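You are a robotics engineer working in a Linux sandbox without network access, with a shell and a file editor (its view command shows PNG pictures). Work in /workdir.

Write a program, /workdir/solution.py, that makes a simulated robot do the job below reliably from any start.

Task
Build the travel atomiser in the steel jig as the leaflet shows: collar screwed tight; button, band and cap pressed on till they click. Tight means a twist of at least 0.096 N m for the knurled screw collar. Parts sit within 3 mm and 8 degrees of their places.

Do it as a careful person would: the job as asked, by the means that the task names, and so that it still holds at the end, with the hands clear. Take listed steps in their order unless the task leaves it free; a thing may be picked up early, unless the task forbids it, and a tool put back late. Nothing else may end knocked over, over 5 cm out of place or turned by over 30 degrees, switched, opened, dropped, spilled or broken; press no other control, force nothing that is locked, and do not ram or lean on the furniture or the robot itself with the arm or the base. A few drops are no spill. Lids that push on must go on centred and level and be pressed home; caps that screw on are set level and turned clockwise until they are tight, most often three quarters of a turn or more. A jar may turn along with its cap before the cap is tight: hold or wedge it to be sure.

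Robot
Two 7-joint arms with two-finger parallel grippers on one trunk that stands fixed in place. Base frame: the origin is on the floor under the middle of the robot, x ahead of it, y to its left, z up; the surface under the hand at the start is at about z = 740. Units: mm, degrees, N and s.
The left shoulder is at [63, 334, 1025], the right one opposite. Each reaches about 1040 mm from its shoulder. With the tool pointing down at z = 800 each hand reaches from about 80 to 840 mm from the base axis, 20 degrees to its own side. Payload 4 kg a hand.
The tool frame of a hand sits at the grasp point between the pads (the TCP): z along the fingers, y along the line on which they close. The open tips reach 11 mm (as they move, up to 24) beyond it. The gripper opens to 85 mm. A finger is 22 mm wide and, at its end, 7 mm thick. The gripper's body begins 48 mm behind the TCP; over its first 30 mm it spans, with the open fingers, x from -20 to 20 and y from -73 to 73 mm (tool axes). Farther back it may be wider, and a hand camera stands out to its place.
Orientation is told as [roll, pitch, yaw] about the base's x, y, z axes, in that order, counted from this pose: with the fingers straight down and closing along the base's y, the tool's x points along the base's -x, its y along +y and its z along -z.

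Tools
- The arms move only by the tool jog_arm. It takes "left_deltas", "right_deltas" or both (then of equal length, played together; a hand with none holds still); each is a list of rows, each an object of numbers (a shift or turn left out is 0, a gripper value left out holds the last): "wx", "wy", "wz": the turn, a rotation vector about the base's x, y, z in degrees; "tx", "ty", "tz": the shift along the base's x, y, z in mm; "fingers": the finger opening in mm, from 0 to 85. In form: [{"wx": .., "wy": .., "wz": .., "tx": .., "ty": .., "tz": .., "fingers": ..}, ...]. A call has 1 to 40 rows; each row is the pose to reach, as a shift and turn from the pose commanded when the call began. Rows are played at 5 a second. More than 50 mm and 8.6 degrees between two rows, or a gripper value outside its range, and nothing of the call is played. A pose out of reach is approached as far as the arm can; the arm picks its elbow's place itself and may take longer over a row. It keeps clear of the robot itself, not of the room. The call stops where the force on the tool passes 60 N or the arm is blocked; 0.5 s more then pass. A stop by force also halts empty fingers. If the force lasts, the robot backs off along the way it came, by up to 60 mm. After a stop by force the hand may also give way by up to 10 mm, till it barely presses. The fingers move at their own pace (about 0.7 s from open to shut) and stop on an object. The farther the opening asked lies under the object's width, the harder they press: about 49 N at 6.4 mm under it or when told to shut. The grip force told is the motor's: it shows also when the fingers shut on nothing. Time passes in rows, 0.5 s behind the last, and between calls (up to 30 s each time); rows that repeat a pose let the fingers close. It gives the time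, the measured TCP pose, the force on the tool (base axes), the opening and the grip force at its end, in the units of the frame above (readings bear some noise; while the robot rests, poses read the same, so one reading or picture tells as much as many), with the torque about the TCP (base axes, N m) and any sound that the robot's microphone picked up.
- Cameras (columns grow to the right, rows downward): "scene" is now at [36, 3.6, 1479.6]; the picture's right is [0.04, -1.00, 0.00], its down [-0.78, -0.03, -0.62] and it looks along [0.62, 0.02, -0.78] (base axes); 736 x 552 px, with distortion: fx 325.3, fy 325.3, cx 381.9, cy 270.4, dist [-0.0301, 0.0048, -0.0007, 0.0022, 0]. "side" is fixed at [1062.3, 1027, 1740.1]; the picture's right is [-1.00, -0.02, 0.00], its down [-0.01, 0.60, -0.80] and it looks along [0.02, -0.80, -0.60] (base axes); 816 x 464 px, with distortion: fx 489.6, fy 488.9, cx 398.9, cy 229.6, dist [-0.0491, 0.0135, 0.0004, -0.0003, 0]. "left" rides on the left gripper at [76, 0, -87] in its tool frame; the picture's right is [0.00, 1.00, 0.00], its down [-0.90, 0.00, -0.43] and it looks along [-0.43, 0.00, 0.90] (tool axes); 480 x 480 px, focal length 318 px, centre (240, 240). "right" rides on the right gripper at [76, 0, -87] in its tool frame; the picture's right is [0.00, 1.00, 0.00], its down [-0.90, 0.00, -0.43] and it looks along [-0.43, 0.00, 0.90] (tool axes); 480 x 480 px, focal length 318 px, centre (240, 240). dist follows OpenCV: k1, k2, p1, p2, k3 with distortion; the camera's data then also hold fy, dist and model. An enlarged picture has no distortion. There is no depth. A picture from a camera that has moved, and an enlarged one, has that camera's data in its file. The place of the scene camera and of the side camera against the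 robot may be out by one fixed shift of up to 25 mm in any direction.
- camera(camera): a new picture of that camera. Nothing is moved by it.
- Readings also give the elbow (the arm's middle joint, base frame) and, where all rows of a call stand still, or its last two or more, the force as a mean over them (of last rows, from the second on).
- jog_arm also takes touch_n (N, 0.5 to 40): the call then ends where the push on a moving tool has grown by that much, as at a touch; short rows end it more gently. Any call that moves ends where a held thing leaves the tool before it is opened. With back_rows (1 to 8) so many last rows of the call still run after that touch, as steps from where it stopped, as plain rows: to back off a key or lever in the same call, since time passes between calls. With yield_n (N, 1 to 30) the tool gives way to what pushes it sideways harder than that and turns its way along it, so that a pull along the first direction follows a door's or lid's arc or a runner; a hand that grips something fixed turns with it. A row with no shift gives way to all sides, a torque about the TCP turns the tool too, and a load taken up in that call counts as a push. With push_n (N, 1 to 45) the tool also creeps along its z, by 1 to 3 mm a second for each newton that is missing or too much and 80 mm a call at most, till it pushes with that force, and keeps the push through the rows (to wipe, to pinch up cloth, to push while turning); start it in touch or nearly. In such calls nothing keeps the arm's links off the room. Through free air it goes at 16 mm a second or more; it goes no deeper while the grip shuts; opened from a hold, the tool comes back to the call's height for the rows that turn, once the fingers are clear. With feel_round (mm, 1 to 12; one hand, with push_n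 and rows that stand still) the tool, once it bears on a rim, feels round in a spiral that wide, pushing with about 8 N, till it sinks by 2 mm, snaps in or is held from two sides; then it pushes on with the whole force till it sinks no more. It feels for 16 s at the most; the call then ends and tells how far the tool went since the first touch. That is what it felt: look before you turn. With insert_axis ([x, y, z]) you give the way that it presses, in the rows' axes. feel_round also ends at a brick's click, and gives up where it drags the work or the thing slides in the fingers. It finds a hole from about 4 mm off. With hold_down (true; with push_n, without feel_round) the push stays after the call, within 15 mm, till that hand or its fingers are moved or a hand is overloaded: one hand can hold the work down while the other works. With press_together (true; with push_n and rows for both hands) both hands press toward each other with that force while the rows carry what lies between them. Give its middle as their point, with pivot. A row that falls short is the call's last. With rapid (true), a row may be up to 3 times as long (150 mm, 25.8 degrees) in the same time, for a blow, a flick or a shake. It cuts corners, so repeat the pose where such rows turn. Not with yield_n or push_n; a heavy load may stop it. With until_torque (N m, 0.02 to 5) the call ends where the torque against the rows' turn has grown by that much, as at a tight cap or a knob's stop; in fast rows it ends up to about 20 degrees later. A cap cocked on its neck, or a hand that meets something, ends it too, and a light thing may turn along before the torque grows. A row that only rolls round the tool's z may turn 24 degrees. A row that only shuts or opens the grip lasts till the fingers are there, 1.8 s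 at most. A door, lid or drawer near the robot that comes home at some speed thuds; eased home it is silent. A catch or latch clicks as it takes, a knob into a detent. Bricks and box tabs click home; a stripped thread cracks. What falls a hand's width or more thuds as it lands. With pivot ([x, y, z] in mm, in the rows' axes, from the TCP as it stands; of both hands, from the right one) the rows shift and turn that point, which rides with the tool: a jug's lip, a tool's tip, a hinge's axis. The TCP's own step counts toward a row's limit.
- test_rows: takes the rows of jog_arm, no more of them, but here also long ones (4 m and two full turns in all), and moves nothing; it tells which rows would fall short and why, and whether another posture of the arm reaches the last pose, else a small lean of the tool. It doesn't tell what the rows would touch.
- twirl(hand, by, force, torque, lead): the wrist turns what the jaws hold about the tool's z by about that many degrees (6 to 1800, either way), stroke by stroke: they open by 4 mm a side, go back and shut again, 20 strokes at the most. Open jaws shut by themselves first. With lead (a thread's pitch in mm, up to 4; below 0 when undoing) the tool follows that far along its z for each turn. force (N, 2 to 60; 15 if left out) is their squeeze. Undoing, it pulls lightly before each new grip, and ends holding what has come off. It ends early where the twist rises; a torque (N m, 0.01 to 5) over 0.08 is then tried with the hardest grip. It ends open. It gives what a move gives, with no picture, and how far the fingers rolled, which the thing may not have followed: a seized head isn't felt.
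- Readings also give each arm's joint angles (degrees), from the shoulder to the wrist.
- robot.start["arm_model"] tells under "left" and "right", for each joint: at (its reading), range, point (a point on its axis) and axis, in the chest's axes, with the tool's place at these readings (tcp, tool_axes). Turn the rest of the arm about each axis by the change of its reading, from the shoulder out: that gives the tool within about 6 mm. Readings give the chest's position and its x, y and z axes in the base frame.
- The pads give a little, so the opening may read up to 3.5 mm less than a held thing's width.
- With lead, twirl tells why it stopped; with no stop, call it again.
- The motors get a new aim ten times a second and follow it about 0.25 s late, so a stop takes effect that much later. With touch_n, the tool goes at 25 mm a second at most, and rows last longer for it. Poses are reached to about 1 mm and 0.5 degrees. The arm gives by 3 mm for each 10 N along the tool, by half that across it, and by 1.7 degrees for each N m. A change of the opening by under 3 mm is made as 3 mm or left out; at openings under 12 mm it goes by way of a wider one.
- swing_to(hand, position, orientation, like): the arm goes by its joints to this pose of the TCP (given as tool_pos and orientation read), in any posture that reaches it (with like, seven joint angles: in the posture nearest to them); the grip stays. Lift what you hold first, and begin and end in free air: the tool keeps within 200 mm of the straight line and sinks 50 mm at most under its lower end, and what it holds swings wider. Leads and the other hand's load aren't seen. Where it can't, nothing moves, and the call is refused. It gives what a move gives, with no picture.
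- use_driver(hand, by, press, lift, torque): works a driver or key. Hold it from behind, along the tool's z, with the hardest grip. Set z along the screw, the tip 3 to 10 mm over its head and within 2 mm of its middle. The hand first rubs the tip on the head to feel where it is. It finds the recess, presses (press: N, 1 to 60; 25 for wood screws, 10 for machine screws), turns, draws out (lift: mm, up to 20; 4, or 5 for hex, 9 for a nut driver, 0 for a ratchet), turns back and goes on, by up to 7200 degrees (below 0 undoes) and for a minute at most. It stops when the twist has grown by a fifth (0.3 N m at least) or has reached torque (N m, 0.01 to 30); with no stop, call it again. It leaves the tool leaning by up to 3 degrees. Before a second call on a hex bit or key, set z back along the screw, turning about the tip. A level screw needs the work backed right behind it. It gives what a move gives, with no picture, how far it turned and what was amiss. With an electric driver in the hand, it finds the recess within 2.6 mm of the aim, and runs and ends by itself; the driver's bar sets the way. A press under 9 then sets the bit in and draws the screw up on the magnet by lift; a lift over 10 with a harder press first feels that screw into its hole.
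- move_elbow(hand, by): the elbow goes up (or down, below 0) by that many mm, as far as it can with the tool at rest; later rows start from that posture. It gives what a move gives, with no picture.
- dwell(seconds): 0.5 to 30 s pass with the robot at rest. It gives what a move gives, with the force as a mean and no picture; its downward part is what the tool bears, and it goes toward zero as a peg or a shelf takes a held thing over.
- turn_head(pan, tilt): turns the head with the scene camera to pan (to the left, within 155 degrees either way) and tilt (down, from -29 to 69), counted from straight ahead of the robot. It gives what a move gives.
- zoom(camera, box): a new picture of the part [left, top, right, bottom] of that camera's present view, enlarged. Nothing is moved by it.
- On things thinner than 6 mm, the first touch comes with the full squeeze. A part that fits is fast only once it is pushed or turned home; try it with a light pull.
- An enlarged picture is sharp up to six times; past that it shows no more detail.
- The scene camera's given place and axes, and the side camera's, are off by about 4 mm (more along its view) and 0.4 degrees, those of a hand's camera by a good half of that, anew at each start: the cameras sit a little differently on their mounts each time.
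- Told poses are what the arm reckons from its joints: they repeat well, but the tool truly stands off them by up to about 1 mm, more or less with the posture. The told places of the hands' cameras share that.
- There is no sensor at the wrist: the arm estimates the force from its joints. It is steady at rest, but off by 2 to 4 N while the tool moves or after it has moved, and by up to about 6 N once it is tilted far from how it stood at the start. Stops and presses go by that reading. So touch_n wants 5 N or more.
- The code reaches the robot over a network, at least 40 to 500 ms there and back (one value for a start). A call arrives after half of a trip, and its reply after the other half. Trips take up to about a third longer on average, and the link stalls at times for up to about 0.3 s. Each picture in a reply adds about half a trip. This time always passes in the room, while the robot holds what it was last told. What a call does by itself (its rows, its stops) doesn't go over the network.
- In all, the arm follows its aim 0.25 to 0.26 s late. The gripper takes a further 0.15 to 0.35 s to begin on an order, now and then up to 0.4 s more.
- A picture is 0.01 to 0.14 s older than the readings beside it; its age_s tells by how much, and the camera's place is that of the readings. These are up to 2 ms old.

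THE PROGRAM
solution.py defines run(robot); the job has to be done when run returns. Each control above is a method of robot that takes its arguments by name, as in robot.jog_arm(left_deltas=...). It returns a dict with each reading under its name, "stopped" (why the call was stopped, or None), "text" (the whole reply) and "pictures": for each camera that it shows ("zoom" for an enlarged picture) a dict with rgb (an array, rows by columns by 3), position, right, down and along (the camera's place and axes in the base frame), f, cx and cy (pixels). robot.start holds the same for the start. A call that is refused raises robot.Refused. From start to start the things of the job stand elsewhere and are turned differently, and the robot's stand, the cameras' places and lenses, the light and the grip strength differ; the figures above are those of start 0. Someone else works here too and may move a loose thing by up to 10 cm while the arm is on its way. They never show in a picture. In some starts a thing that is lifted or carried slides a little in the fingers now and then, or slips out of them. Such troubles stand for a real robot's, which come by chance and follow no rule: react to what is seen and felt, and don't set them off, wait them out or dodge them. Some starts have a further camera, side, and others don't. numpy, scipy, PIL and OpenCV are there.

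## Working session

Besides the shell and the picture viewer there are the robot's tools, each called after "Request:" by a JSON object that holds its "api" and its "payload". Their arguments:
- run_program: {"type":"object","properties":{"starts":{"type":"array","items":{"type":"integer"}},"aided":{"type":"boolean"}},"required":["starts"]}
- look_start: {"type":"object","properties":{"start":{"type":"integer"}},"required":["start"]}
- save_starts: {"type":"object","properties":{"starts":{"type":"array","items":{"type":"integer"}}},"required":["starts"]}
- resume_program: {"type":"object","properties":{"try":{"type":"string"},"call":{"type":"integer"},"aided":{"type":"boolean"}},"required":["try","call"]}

Start 0 reads:
t: 0.0
left_tool_pos: [509.0, 346.8, 1028.0]
left_orientation: [0.0, 0.0, 0.0]
left_contact_force: [0.0, 0.0, 0.0]
left_torque: [0.0, 0.0, 0.0]
left_grip_width: 85.2
left_gripper_force: 0.2
left_joint angles: [37.6, 29.0, 63.8, 86.3, -26.1, 80.9, -152.6]
left_elbow: [231.2, 209.0, 1390.1]
right_tool_pos: [448.8, -100.2, 1092.8]
right_orientation: [0.0, 0.0, 0.0]
right_contact_force: [0.0, 0.0, 0.0]
right_torque: [0.0, 0.0, 0.0]
right_grip_width: 85.2
right_gripper_force: 0.1
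right_joint angles: [14.4, 21.1, -24.5, 73.9, 8.6, 86.9, 142.0]
right_elbow: [206.0, -299.1, 1418.0]
chest position: [0.1, -0.0, 1024.8]
chest axes: [[1.0, 0.0004, 0.0], [-0.0004, 1.0, 0.0], [0.0, 0.0, 1.0]]
head pan, tilt: [2.2, 51.4]
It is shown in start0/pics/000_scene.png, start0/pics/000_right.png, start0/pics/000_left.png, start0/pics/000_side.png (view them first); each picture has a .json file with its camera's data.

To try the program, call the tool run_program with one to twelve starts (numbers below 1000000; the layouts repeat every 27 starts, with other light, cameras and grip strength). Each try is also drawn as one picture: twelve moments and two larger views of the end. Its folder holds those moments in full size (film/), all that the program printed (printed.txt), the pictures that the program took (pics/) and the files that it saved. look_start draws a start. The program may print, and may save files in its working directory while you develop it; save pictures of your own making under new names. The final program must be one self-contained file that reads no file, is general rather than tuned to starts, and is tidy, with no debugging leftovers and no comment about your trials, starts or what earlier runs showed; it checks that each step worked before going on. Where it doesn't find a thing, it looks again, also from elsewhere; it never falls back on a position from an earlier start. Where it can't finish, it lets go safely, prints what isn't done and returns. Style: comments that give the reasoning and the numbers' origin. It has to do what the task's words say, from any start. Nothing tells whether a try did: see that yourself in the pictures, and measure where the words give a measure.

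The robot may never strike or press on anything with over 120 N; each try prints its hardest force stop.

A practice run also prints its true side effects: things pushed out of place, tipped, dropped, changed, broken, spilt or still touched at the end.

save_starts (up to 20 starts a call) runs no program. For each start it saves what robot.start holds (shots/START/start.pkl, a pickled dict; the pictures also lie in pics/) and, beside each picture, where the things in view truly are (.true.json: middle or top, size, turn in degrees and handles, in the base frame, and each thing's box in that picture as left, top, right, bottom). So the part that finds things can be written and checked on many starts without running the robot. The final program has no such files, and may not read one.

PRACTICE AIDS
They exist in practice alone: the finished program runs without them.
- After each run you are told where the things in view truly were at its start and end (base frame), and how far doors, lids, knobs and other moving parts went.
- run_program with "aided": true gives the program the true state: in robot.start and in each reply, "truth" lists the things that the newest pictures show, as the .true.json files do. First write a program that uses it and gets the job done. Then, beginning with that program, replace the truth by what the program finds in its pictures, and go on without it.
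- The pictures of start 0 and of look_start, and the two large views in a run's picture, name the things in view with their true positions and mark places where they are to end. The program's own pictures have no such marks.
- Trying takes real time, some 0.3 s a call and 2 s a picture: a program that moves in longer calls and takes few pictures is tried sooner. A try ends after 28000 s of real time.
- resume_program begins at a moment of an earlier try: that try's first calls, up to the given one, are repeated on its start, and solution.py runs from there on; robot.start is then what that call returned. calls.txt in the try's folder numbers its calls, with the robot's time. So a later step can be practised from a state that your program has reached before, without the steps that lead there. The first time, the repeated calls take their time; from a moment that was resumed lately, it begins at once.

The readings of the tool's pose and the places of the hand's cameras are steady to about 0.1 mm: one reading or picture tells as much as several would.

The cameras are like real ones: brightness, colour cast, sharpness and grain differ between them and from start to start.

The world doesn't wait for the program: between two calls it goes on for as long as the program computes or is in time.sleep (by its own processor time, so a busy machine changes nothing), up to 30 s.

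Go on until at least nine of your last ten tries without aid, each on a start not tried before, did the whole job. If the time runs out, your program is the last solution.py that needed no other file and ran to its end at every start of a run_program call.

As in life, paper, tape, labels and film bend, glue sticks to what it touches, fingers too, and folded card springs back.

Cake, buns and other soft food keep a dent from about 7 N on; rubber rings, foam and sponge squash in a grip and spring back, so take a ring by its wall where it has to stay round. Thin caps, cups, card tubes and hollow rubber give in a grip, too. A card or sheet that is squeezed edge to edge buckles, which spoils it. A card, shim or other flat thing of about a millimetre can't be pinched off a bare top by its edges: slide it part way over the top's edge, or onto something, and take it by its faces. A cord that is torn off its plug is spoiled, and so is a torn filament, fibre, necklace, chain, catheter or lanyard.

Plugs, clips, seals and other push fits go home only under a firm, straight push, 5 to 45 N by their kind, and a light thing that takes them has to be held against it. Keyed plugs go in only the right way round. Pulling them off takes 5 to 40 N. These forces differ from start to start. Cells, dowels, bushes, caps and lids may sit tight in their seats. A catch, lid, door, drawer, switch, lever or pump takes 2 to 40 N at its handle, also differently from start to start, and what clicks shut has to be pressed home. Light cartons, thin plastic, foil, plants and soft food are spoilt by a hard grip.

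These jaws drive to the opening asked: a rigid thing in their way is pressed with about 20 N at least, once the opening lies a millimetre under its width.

```bash
cd /workdir; ls -laR . | head -60; cat start0/pics/*.json; nproc; free -g; python3 -c "import cv2, numpy, scipy, sys; print(cv2.__version__, numpy.__version__, scipy.__version__, sys.version)"
```

```text
.:
total 16
drwxr-xr-x  4 agent agent 4096 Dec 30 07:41 .
drwxr-xr-x 22 root  root  4096 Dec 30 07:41 ..
drwxr-xr-x  2 agent agent 4096 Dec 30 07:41 pics
drwxr-xr-x  3 agent agent 4096 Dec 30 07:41 start0

./pics:
total 8
drwxr-xr-x 2 agent agent 4096 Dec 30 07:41 .
drwxr-xr-x 4 agent agent 4096 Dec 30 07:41 ..

./start0:
total 12
drwxr-xr-x 3 agent agent 4096 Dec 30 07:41 .
drwxr-xr-x 4 agent agent 4096 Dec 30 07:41 ..
drwxr-xr-x 2 agent agent 4096 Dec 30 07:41 pics

./start0/pics:
total 1788
drwxr-xr-x 2 agent agent   4096 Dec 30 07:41 .
drwxr-xr-x 3 agent agent   4096 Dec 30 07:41 ..
-rw-r--r-- 1 agent agent    192 Jan  1  1970 000_left.json
-rw-r--r-- 1 agent agent 341322 Jan  1  1970 000_left.png
-rw-r--r-- 1 agent agent    190 Jan  1  1970 000_right.json
-rw-r--r-- 1 agent agent 348207 Jan  1  1970 000_right.png
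-rw-r--r-- 1 agent agent    272 Jan  1  1970 000_scene.json
-rw-r--r-- 1 agent agent 563663 Jan  1  1970 000_scene.png
-rw-r--r-- 1 agent agent    276 Jan  1  1970 000_side.json
-rw-r--r-- 1 agent agent 541476 Jan  1  1970 000_side.png
{"position": [433.5, 347.5, 1115.1], "right": [-0.0004, 1.0, 0.0012], "down": [0.9033, -0.0001, 0.429], "along": [0.429, 0.0013, -0.9033], "f": 318.2, "cx": 240.0, "cy": 240.0, "age_s": 0.021}{"position": [373.4, -99.9, 1179.3], "right": [-0.0004, 1.0, 0.0008], "down": [0.9035, 0.0, 0.4285], "along": [0.4285, 0.0009, -0.9035], "f": 318.2, "cx": 240.0, "cy": 240.0, "age_s": 0.038}{"position": [36.0, 3.6, 1479.6], "right": [0.0394, -0.9992, 0.0], "down": [-0.7807, -0.0308, -0.6242], "along": [0.6237, 0.0246, -0.7813], "f": 325.3, "cx": 381.9, "cy": 270.4, "fy": 325.3, "dist": [-0.0301, 0.0048, -0.0007, 0.0022, 0], "model": "radial", "age_s": 0.022}{"position": [1062.3, 1027.0, 1740.1], "right": [-0.9997, -0.024, 0.0], "down": [-0.0145, 0.6022, -0.7982], "along": [0.0192, -0.798, -0.6024], "f": 489.6, "cx": 398.9, "cy": 229.6, "fy": 488.9, "dist": [-0.0491, 0.0135, 0.0004, -0.0003, 0], "model": "radial", "age_s": 0.033}2
               total        used        free      shared  buff/cache   available
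Mem:               3           0           3           0           0           3
Swap:              0           0           0
4.12.0 2.3.5 1.16.1 3.13.15 (main, Aug  5 2026, 12:25:43) [GCC 15.3.0]
```

View /workdir/start0/pics/000_scene.png

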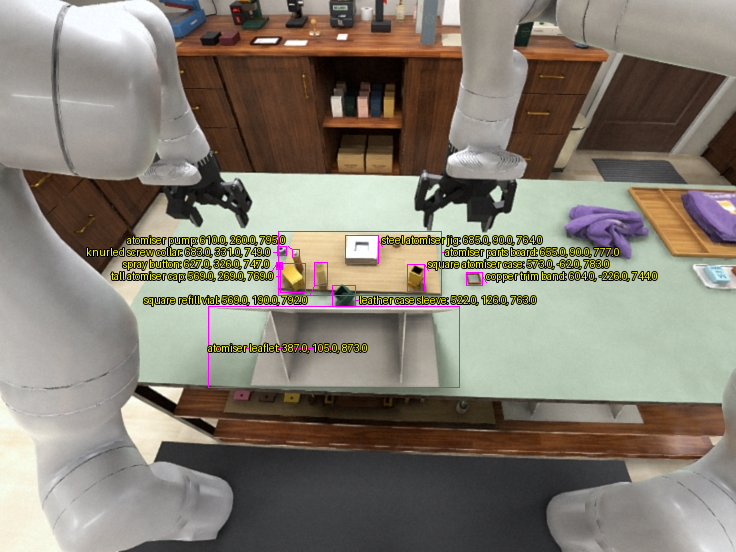

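View /workdir/start0/pics/000_right.png

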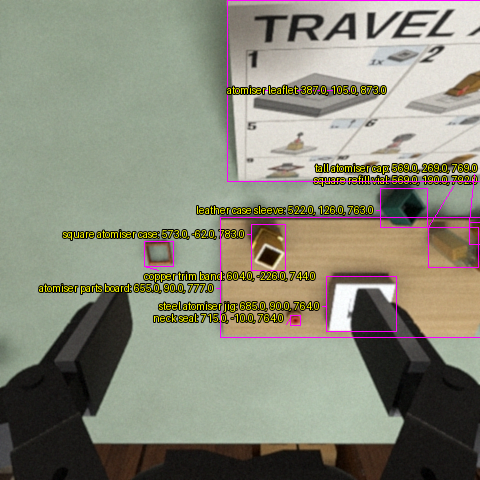

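View /workdir/start0/pics/000_left.png

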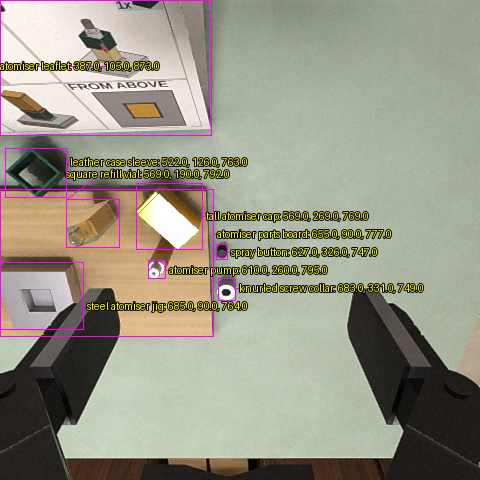

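View /workdir/start0/pics/000_side.png

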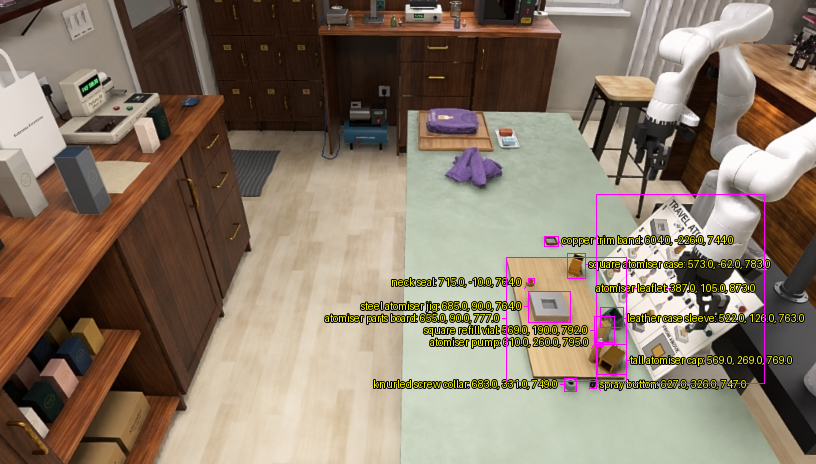

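Request:
{"api": "save_starts", "payload": {"starts": [0,1,2,3,4,5,6,7,8,9,10,11,12,13,14,15,16,17,18,19]}}

```text
shots/0: start.pkl, pics/000_scene.true.json, pics/000_right.true.json, pics/000_left.true.json, pics/000_side.true.json
shots/1: start.pkl, pics/000_scene.true.json, pics/000_right.true.json, pics/000_left.true.json, pics/000_side.true.json
shots/2: start.pkl, pics/000_scene.true.json, pics/000_right.true.json, pics/000_left.true.json, pics/000_side.true.json
shots/3: start.pkl, pics/000_scene.true.json, pics/000_right.true.json, pics/000_left.true.json, pics/000_side.true.json
shots/4: start.pkl, pics/000_scene.true.json, pics/000_right.true.json, pics/000_left.true.json, pics/000_side.true.json
shots/5: start.pkl, pics/000_scene.true.json, pics/000_right.true.json, pics/000_left.true.json, pics/000_side.true.json
shots/6: start.pkl, pics/000_scene.true.json, pics/000_right.true.json, pics/000_left.true.json, pics/000_side.true.json
shots/7: start.pkl, pics/000_scene.true.json, pics/000_right.true.json, pics/000_left.true.json, pics/000_side.true.json
shots/8: start.pkl, pics/000_scene.true.json, pics/000_right.true.json, pics/000_left.true.json, pics/000_side.true.json
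shots/9: start.pkl, pics/000_scene.true.json, pics/000_right.true.json, pics/000_left.true.json, pics/000_side.true.json
shots/10: start.pkl, pics/000_scene.true.json, pics/000_right.true.json, pics/000_left.true.json, pics/000_side.true.json
shots/11: start.pkl, pics/000_scene.true.json, pics/000_right.true.json, pics/000_left.true.json, pics/000_side.true.json
shots/12: start.pkl, pics/000_scene.true.json, pics/000_right.true.json, pics/000_left.true.json, pics/000_side.true.json
shots/13: start.pkl, pics/000_scene.true.json, pics/000_right.true.json, pics/000_left.true.json, pics/000_side.true.json
shots/14: start.pkl, pics/000_scene.true.json, pics/000_right.true.json, pics/000_left.true.json, pics/000_side.true.json
shots/15: start.pkl, pics/000_scene.true.json, pics/000_right.true.json, pics/000_left.true.json, pics/000_side.true.json
shots/16: start.pkl, pics/000_scene.true.json, pics/000_right.true.json, pics/000_left.true.json, pics/000_side.true.json
shots/17: start.pkl, pics/000_scene.true.json, pics/000_right.true.json, pics/000_left.true.json, pics/000_side.true.json
shots/18: start.pkl, pics/000_scene.true.json, pics/000_right.true.json, pics/000_left.true.json, pics/000_side.true.json
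shots/19: start.pkl, pics/000_scene.true.json, pics/000_right.true.json, pics/000_left.true.json, pics/000_side.true.json
```

Request:
{"api": "save_starts", "payload": {"starts": [20,21,22,23,24,25,26,27,28,29]}}

```text
shots/20: start.pkl, pics/000_scene.true.json, pics/000_right.true.json, pics/000_left.true.json, pics/000_side.true.json
shots/21: start.pkl, pics/000_scene.true.json, pics/000_right.true.json, pics/000_left.true.json, pics/000_side.true.json
shots/22: start.pkl, pics/000_scene.true.json, pics/000_right.true.json, pics/000_left.true.json, pics/000_side.true.json
shots/23: start.pkl, pics/000_scene.true.json, pics/000_right.true.json, pics/000_left.true.json, pics/000_side.true.json
shots/24: start.pkl, pics/000_scene.true.json, pics/000_right.true.json, pics/000_left.true.json, pics/000_side.true.json
shots/25: start.pkl, pics/000_scene.true.json, pics/000_right.true.json, pics/000_left.true.json, pics/000_side.true.json
shots/26: start.pkl, pics/000_scene.true.json, pics/000_right.true.json, pics/000_left.true.json, pics/000_side.true.json
shots/27: start.pkl, pics/000_scene.true.json, pics/000_right.true.json, pics/000_left.true.json, pics/000_side.true.json
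shots/28: start.pkl, pics/000_scene.true.json, pics/000_right.true.json, pics/000_left.true.json, pics/000_side.true.json
shots/29: start.pkl, pics/000_scene.true.json, pics/000_right.true.json, pics/000_left.true.json, pics/000_side.true.json
```

```bash
cd /workdir; ls shots/0/pics; cat shots/0/pics/000_scene.true.json; echo; cat shots/0/pics/000_right.true.json; echo; python3 -c "
import pickle
s=pickle.load(open('shots/0/start.pkl','rb'))
for k,v in s.items():
    if k=='pictures':
        for c,p in v.items(): print(c,{a:(b if a!='rgb' else b.shape) for a,b in p.items()})
    else: print(k,':',v)
"
```

```text
000_left.json
000_left.png
000_left.true.json
000_right.json
000_right.png
000_right.true.json
000_scene.json
000_scene.png
000_scene.true.json
000_side.json
000_side.png
000_side.true.json
{"time_s": 0.0, "things": [{"name": "square atomiser case", "centre": [573.0, -62.0, 783.0], "size": [34.0, 34.0, 62.0], "yaw": 63.0, "tilt": 0, "foot_top_z": [752.0, 814.0], "box": [407, 264, 424, 291]}, {"name": "square refill vial", "centre": [569.0, 190.0, 792.0], "size": [23.0, 23.0, 80.0], "yaw": -162.0, "tilt": 0, "foot_top_z": [752.0, 832.0], "box": [314, 262, 327, 285]}, {"name": "neck seal", "centre": [715.0, -10.0, 764.0], "size": [15.0, 15.0, 10.0], "yaw": 90.0, "tilt": 0, "foot_top_z": [759.0, 769.0]}, {"name": "atomiser pump", "centre": [610.0, 260.0, 795.0], "size": [16.0, 16.0, 79.0], "yaw": 90.0, "tilt": 0, "foot_top_z": [756.0, 835.0], "box": [292, 249, 299, 257]}, {"name": "leather case sleeve", "centre": [522.0, 126.0, 763.0], "size": [36.0, 36.0, 33.0], "yaw": -138.0, "tilt": 28, "foot_top_z": [740.0, 786.0], "box": [332, 285, 355, 306]}, {"name": "knurled screw collar", "centre": [683.0, 331.0, 749.0], "size": [22.0, 23.0, 18.0], "yaw": -153.0, "tilt":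 0, "foot_top_z": [740.0, 758.0], "box": [277, 246, 286, 255]}, {"name": "spray button", "centre": [627.0, 326.0, 747.0], "size": [14.0, 14.0, 14.0], "yaw": 152.0, "tilt": 0, "foot_top_z": [740.0, 754.0], "box": [276, 262, 282, 269]}, {"name": "copper trim band", "centre": [604.0, -226.0, 744.0], "size": [37.0, 37.0, 9.0], "yaw": -87.0, "tilt": 0, "foot_top_z": [740.0, 749.0], "box": [466, 272, 482, 285]}, {"name": "tall atomiser cap", "centre": [569.0, 269.0, 769.0], "size": [34.0, 34.0, 63.0], "yaw": 53.0, "tilt": 90, "foot_top_z": [752.0, 786.0], "box": [280, 263, 305, 292]}, {"name": "atomiser leaflet", "centre": [387.0, 105.0, 873.0], "size": [420.0, 193.0, 265.0], "yaw": 92.0, "tilt": 0, "foot_top_z": [740.0, 1005.0], "box": [208, 306, 459, 387]}, {"name": "atomiser parts board", "centre": [655.0, 90.0, 777.0], "size": [440.0, 220.0, 74.0], "yaw": 90.0, "tilt": 0, "foot_top_z": [740.0, 814.0], "box": [278, 231, 441, 295]}, {"name": "steel atomiser jig", "centre": [685.0, 90.0, 764.0], "size": [90.0, 90.0, 24.0], "yaw": 90.0, "tilt": 0, "foot_top_z": [752.0, 776.0], "box": [345, 235, 378, 263]}]}
{"time_s": 0.0, "things": [{"name": "square atomiser case", "centre": [573.0, -62.0, 783.0], "size": [34.0, 34.0, 62.0], "yaw": 63.0, "tilt": 0, "foot_top_z": [752.0, 814.0], "box": [251, 224, 285, 270]}, {"name": "square refill vial", "centre": [569.0, 190.0, 792.0], "size": [23.0, 23.0, 80.0], "yaw": -162.0, "tilt": 0, "foot_top_z": [752.0, 832.0], "box": [428, 227, 478, 267]}, {"name": "neck seal", "centre": [715.0, -10.0, 764.0], "size": [15.0, 15.0, 10.0], "yaw": 90.0, "tilt": 0, "foot_top_z": [759.0, 769.0], "box": [290, 315, 300, 325]}, {"name": "atomiser pump", "centre": [610.0, 260.0, 795.0], "size": [16.0, 16.0, 79.0], "yaw": 90.0, "tilt": 0, "foot_top_z": [756.0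, 835.0]}, {"name": "leather case sleeve", "centre": [522.0, 126.0, 763.0], "size": [36.0, 36.0, 33.0], "yaw": -138.0, "tilt": 28, "foot_top_z": [740.0, 786.0], "box": [380, 188, 427, 227]}, {"name": "knurled screw collar", "centre": [683.0, 331.0, 749.0], "size": [22.0, 23.0, 18.0], "yaw": -153.0, "tilt": 0, "foot_top_z": [740.0, 758.0]}, {"name": "spray button", "centre": [627.0, 326.0, 747.0], "size": [14.0, 14.0, 14.0], "yaw": 152.0, "tilt": 0, "foot_top_z": [740.0, 754.0]}, {"name": "copper trim band", "centre": [604.0, -226.0, 744.0], "size": [37.0, 37.0, 9.0], "yaw": -87.0, "tilt": 0, "foot_top_z": [740.0, 749.0], "box": [144, 241, 173, 266]}, {"name": "tall atomiser cap", "centre": [569.0, 269.0, 769.0], "size": [34.0, 34.0, 63.0], "yaw": 53.0, "tilt": 90, "foot_top_z": [752.0, 786.0], "box": [469, 222, 480, 244]}, {"name": "atomiser leaflet", "centre": [387.0, 105.0, 873.0], "size": [420.0, 193.0, 265.0], "yaw": 92.0, "tilt": 0, "foot_top_z": [740.0, 1005.0], "box": [227, 0, 480, 181]}, {"name": "atomiser parts board", "centre": [655.0, 90.0, 777.0], "size": [440.0, 220.0, 74.0], "yaw": 90.0, "tilt": 0, "foot_top_z": [740.0, 814.0], "box": [220, 217, 480, 337]}, {"name": "steel atomiser jig", "centre": [685.0, 90.0, 764.0], "size": [90.0, 90.0, 24.0], "yaw": 90.0, "tilt": 0, "foot_top_z": [752.0, 776.0], "box": [326, 276, 396, 331]}]}
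stopped : None
text : t: 0.0
left_tool_pos: [509.0, 346.8, 1028.0]
left_orientation: [0.0, 0.0, 0.0]
left_contact_force: [0.0, 0.0, 0.0]
left_torque: [0.0, 0.0, 0.0]
left_grip_width: 85.2
left_gripper_force: 0.2
left_joint angles: [37.6, 29.0, 63.8, 86.3, -26.1, 80.9, -152.6]
left_elbow: [231.2, 209.0, 1390.1]
right_tool_pos: [448.8, -100.2, 1092.8]
right_orientation: [0.0, 0.0, 0.0]
right_contact_force: [0.0, 0.0, 0.0]
right_torque: [0.0, 0.0, 0.0]
right_grip_width: 85.2
right_gripper_force: 0.1
right_joint angles: [14.4, 21.1, -24.5, 73.9, 8.6, 86.9, 142.0]
right_elbow: [206.0, -299.1, 1418.0]
chest position: [0.1, -0.0, 1024.8]
chest axes: [[1.0, 0.0004, 0.0], [-0.0004, 1.0, 0.0], [0.0, 0.0, 1.0]]
head pan, tilt: [2.2, 51.4]
t : 0.0
left_tool_pos : [509.0, 346.8, 1028.0]
left_orientation : [0.0, 0.0, 0.0]
left_contact_force : [0.0, 0.0, 0.0]
left_torque : [0.0, 0.0, 0.0]
left_grip_width : 85.2
left_gripper_force : 0.2
left_joint angles : [37.6, 29.0, 63.8, 86.3, -26.1, 80.9, -152.6]
left_elbow : [231.2, 209.0, 1390.1]
right_tool_pos : [448.8, -100.2, 1092.8]
right_orientation : [0.0, 0.0, 0.0]
right_contact_force : [0.0, 0.0, 0.0]
right_torque : [0.0, 0.0, 0.0]
right_grip_width : 85.2
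right_gripper_force : 0.1
right_joint angles : [14.4, 21.1, -24.5, 73.9, 8.6, 86.9, 142.0]
right_elbow : [206.0, -299.1, 1418.0]
chest position : [0.1, -0.0, 1024.8]
chest axes : [[1.0, 0.0004, 0.0], [-0.0004, 1.0, 0.0], [0.0, 0.0, 1.0]]
head pan, tilt : [2.2, 51.4]
scene {'position': array([  36. ,    3.6, 1479.6]), 'right': array([ 0.0394, -0.9992,  0.    ]), 'down': array([-0.7807, -0.0308, -0.6242]), 'along': array([ 0.6237,  0.0246, -0.7813]), 'f': 325.3, 'cx': 381.9, 'cy': 270.4, 'fy': 325.3, 'dist': array([-0.0301,  0.0048, -0.0007,  0.0022,  0.    ]), 'model': 'radial', 'age_s': 0.022, 'rgb': (552, 736, 3)}
right {'position': array([ 373.4,  -99.9, 1179.3]), 'right': array([-4.e-04,  1.e+00,  8.e-04]), 'down': array([0.9035, 0.    , 0.4285]), 'along': array([ 4.285e-01,  9.000e-04, -9.035e-01]), 'f': 318.2, 'cx': 240.0, 'cy': 240.0, 'age_s': 0.038, 'rgb': (480, 480, 3)}
left {'position': array([ 433.5,  347.5, 1115.1]), 'right': array([-4.0e-04,  1.0e+00,  1.2e-03]), 'down': array([ 9.033e-01, -1.000e-04,  4.290e-01]), 'along': array([ 0.429 ,  0.0013, -0.9033]), 'f': 318.2, 'cx': 240.0, 'cy': 240.0, 'age_s': 0.021, 'rgb': (480, 480, 3)}
side {'position': array([1062.3, 1027. , 1740.1]), 'right': array([-0.9997, -0.024 ,  0.    ]), 'down': array([-0.0145,  0.6022, -0.7982]), 'along': array([ 0.0192, -0.798 , -0.6024]), 'f': 489.6, 'cx': 398.9, 'cy': 229.6, 'fy': 488.9, 'dist': array([-0.0491,  0.0135,  0.0004, -0.0003,  0.    ]), 'model': 'radial', 'age_s': 0.033, 'rgb': (464, 816, 3)}
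arm_model : {'left': {'at': [37.63, 29.02, 63.78, 86.32, -26.14, 80.91, -152.62], 'range': [[-175.0, 175.0], [-126.0, 126.0], [-175.0, 175.0], [2.0, 145.0], [-175.0, 175.0], [-117.0, 117.0], [-175.0, 175.0]], 'point': [[60.0, 330.0, -128.4], [63.3, 334.3, 0.0], [148.0, 277.0, 184.0], [231.1, 209.4, 365.2], [416.0, 298.8, 329.5], [509.0, 346.8, 312.8], [509.1, 346.7, 145.3]], 'axis': [[0.0, 0.0, -1.0], [0.6106, 0.792, 0.0], [0.3842, -0.2962, 0.8745], [-0.3514, 0.8289, 0.4352], [0.8767, 0.4545, -0.1577], [-0.4603, 0.8878, 0.0001], [0.0002, 0.0002, -1.0]], 'slides': [False, False, False, False, False, False, False], 'tcp': [509.1, 346.7, 3.3], 'tool_axes': [[-1.0, -0.0003, -0.0002], [-0.0003, 1.0, 0.0002], [0.0002, 0.0002, -1.0]]}, 'right': {'at': [14.44, 21.06, -24.53, 73.86, 8.59, 86.88, 142.03], 'range': [[-175.0, 175.0], [-126.0, 126.0], [-175.0, 175.0], [2.0, 145.0], [-175.0, 175.0], [-117.0, 117.0], [-175.0, 175.0]], 'point': [[60.0, -330.0, -128.4], [61.3, -335.2, 0.0], [136.1, -322.5, 196.3], [205.5, -298.7, 393.6], [365.7, -165.6, 383.2], [449.0, -100.4, 377.4], [448.8, -100.3, 209.9]], 'axis': [[0.0, 0.0, 1.0], [-0.2493, 0.9684, 0.0], [-0.3479, -0.0896, -0.9332], [-0.602, 0.7845, 0.1491], [-0.7871, -0.6144, 0.0546], [-0.6153, 0.7883, 0.0001], [0.0003, 0.0001, 1.0]], 'slides': [False, False, False, False, False, False, False], 'tcp': [448.8, -100.3, 67.9], 'tool_axes': [[-1.0, -0.0001, 0.0003], [-0.0001, 1.0, -0.0001], [-0.0003, -0.0001, -1.0]]}}
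```

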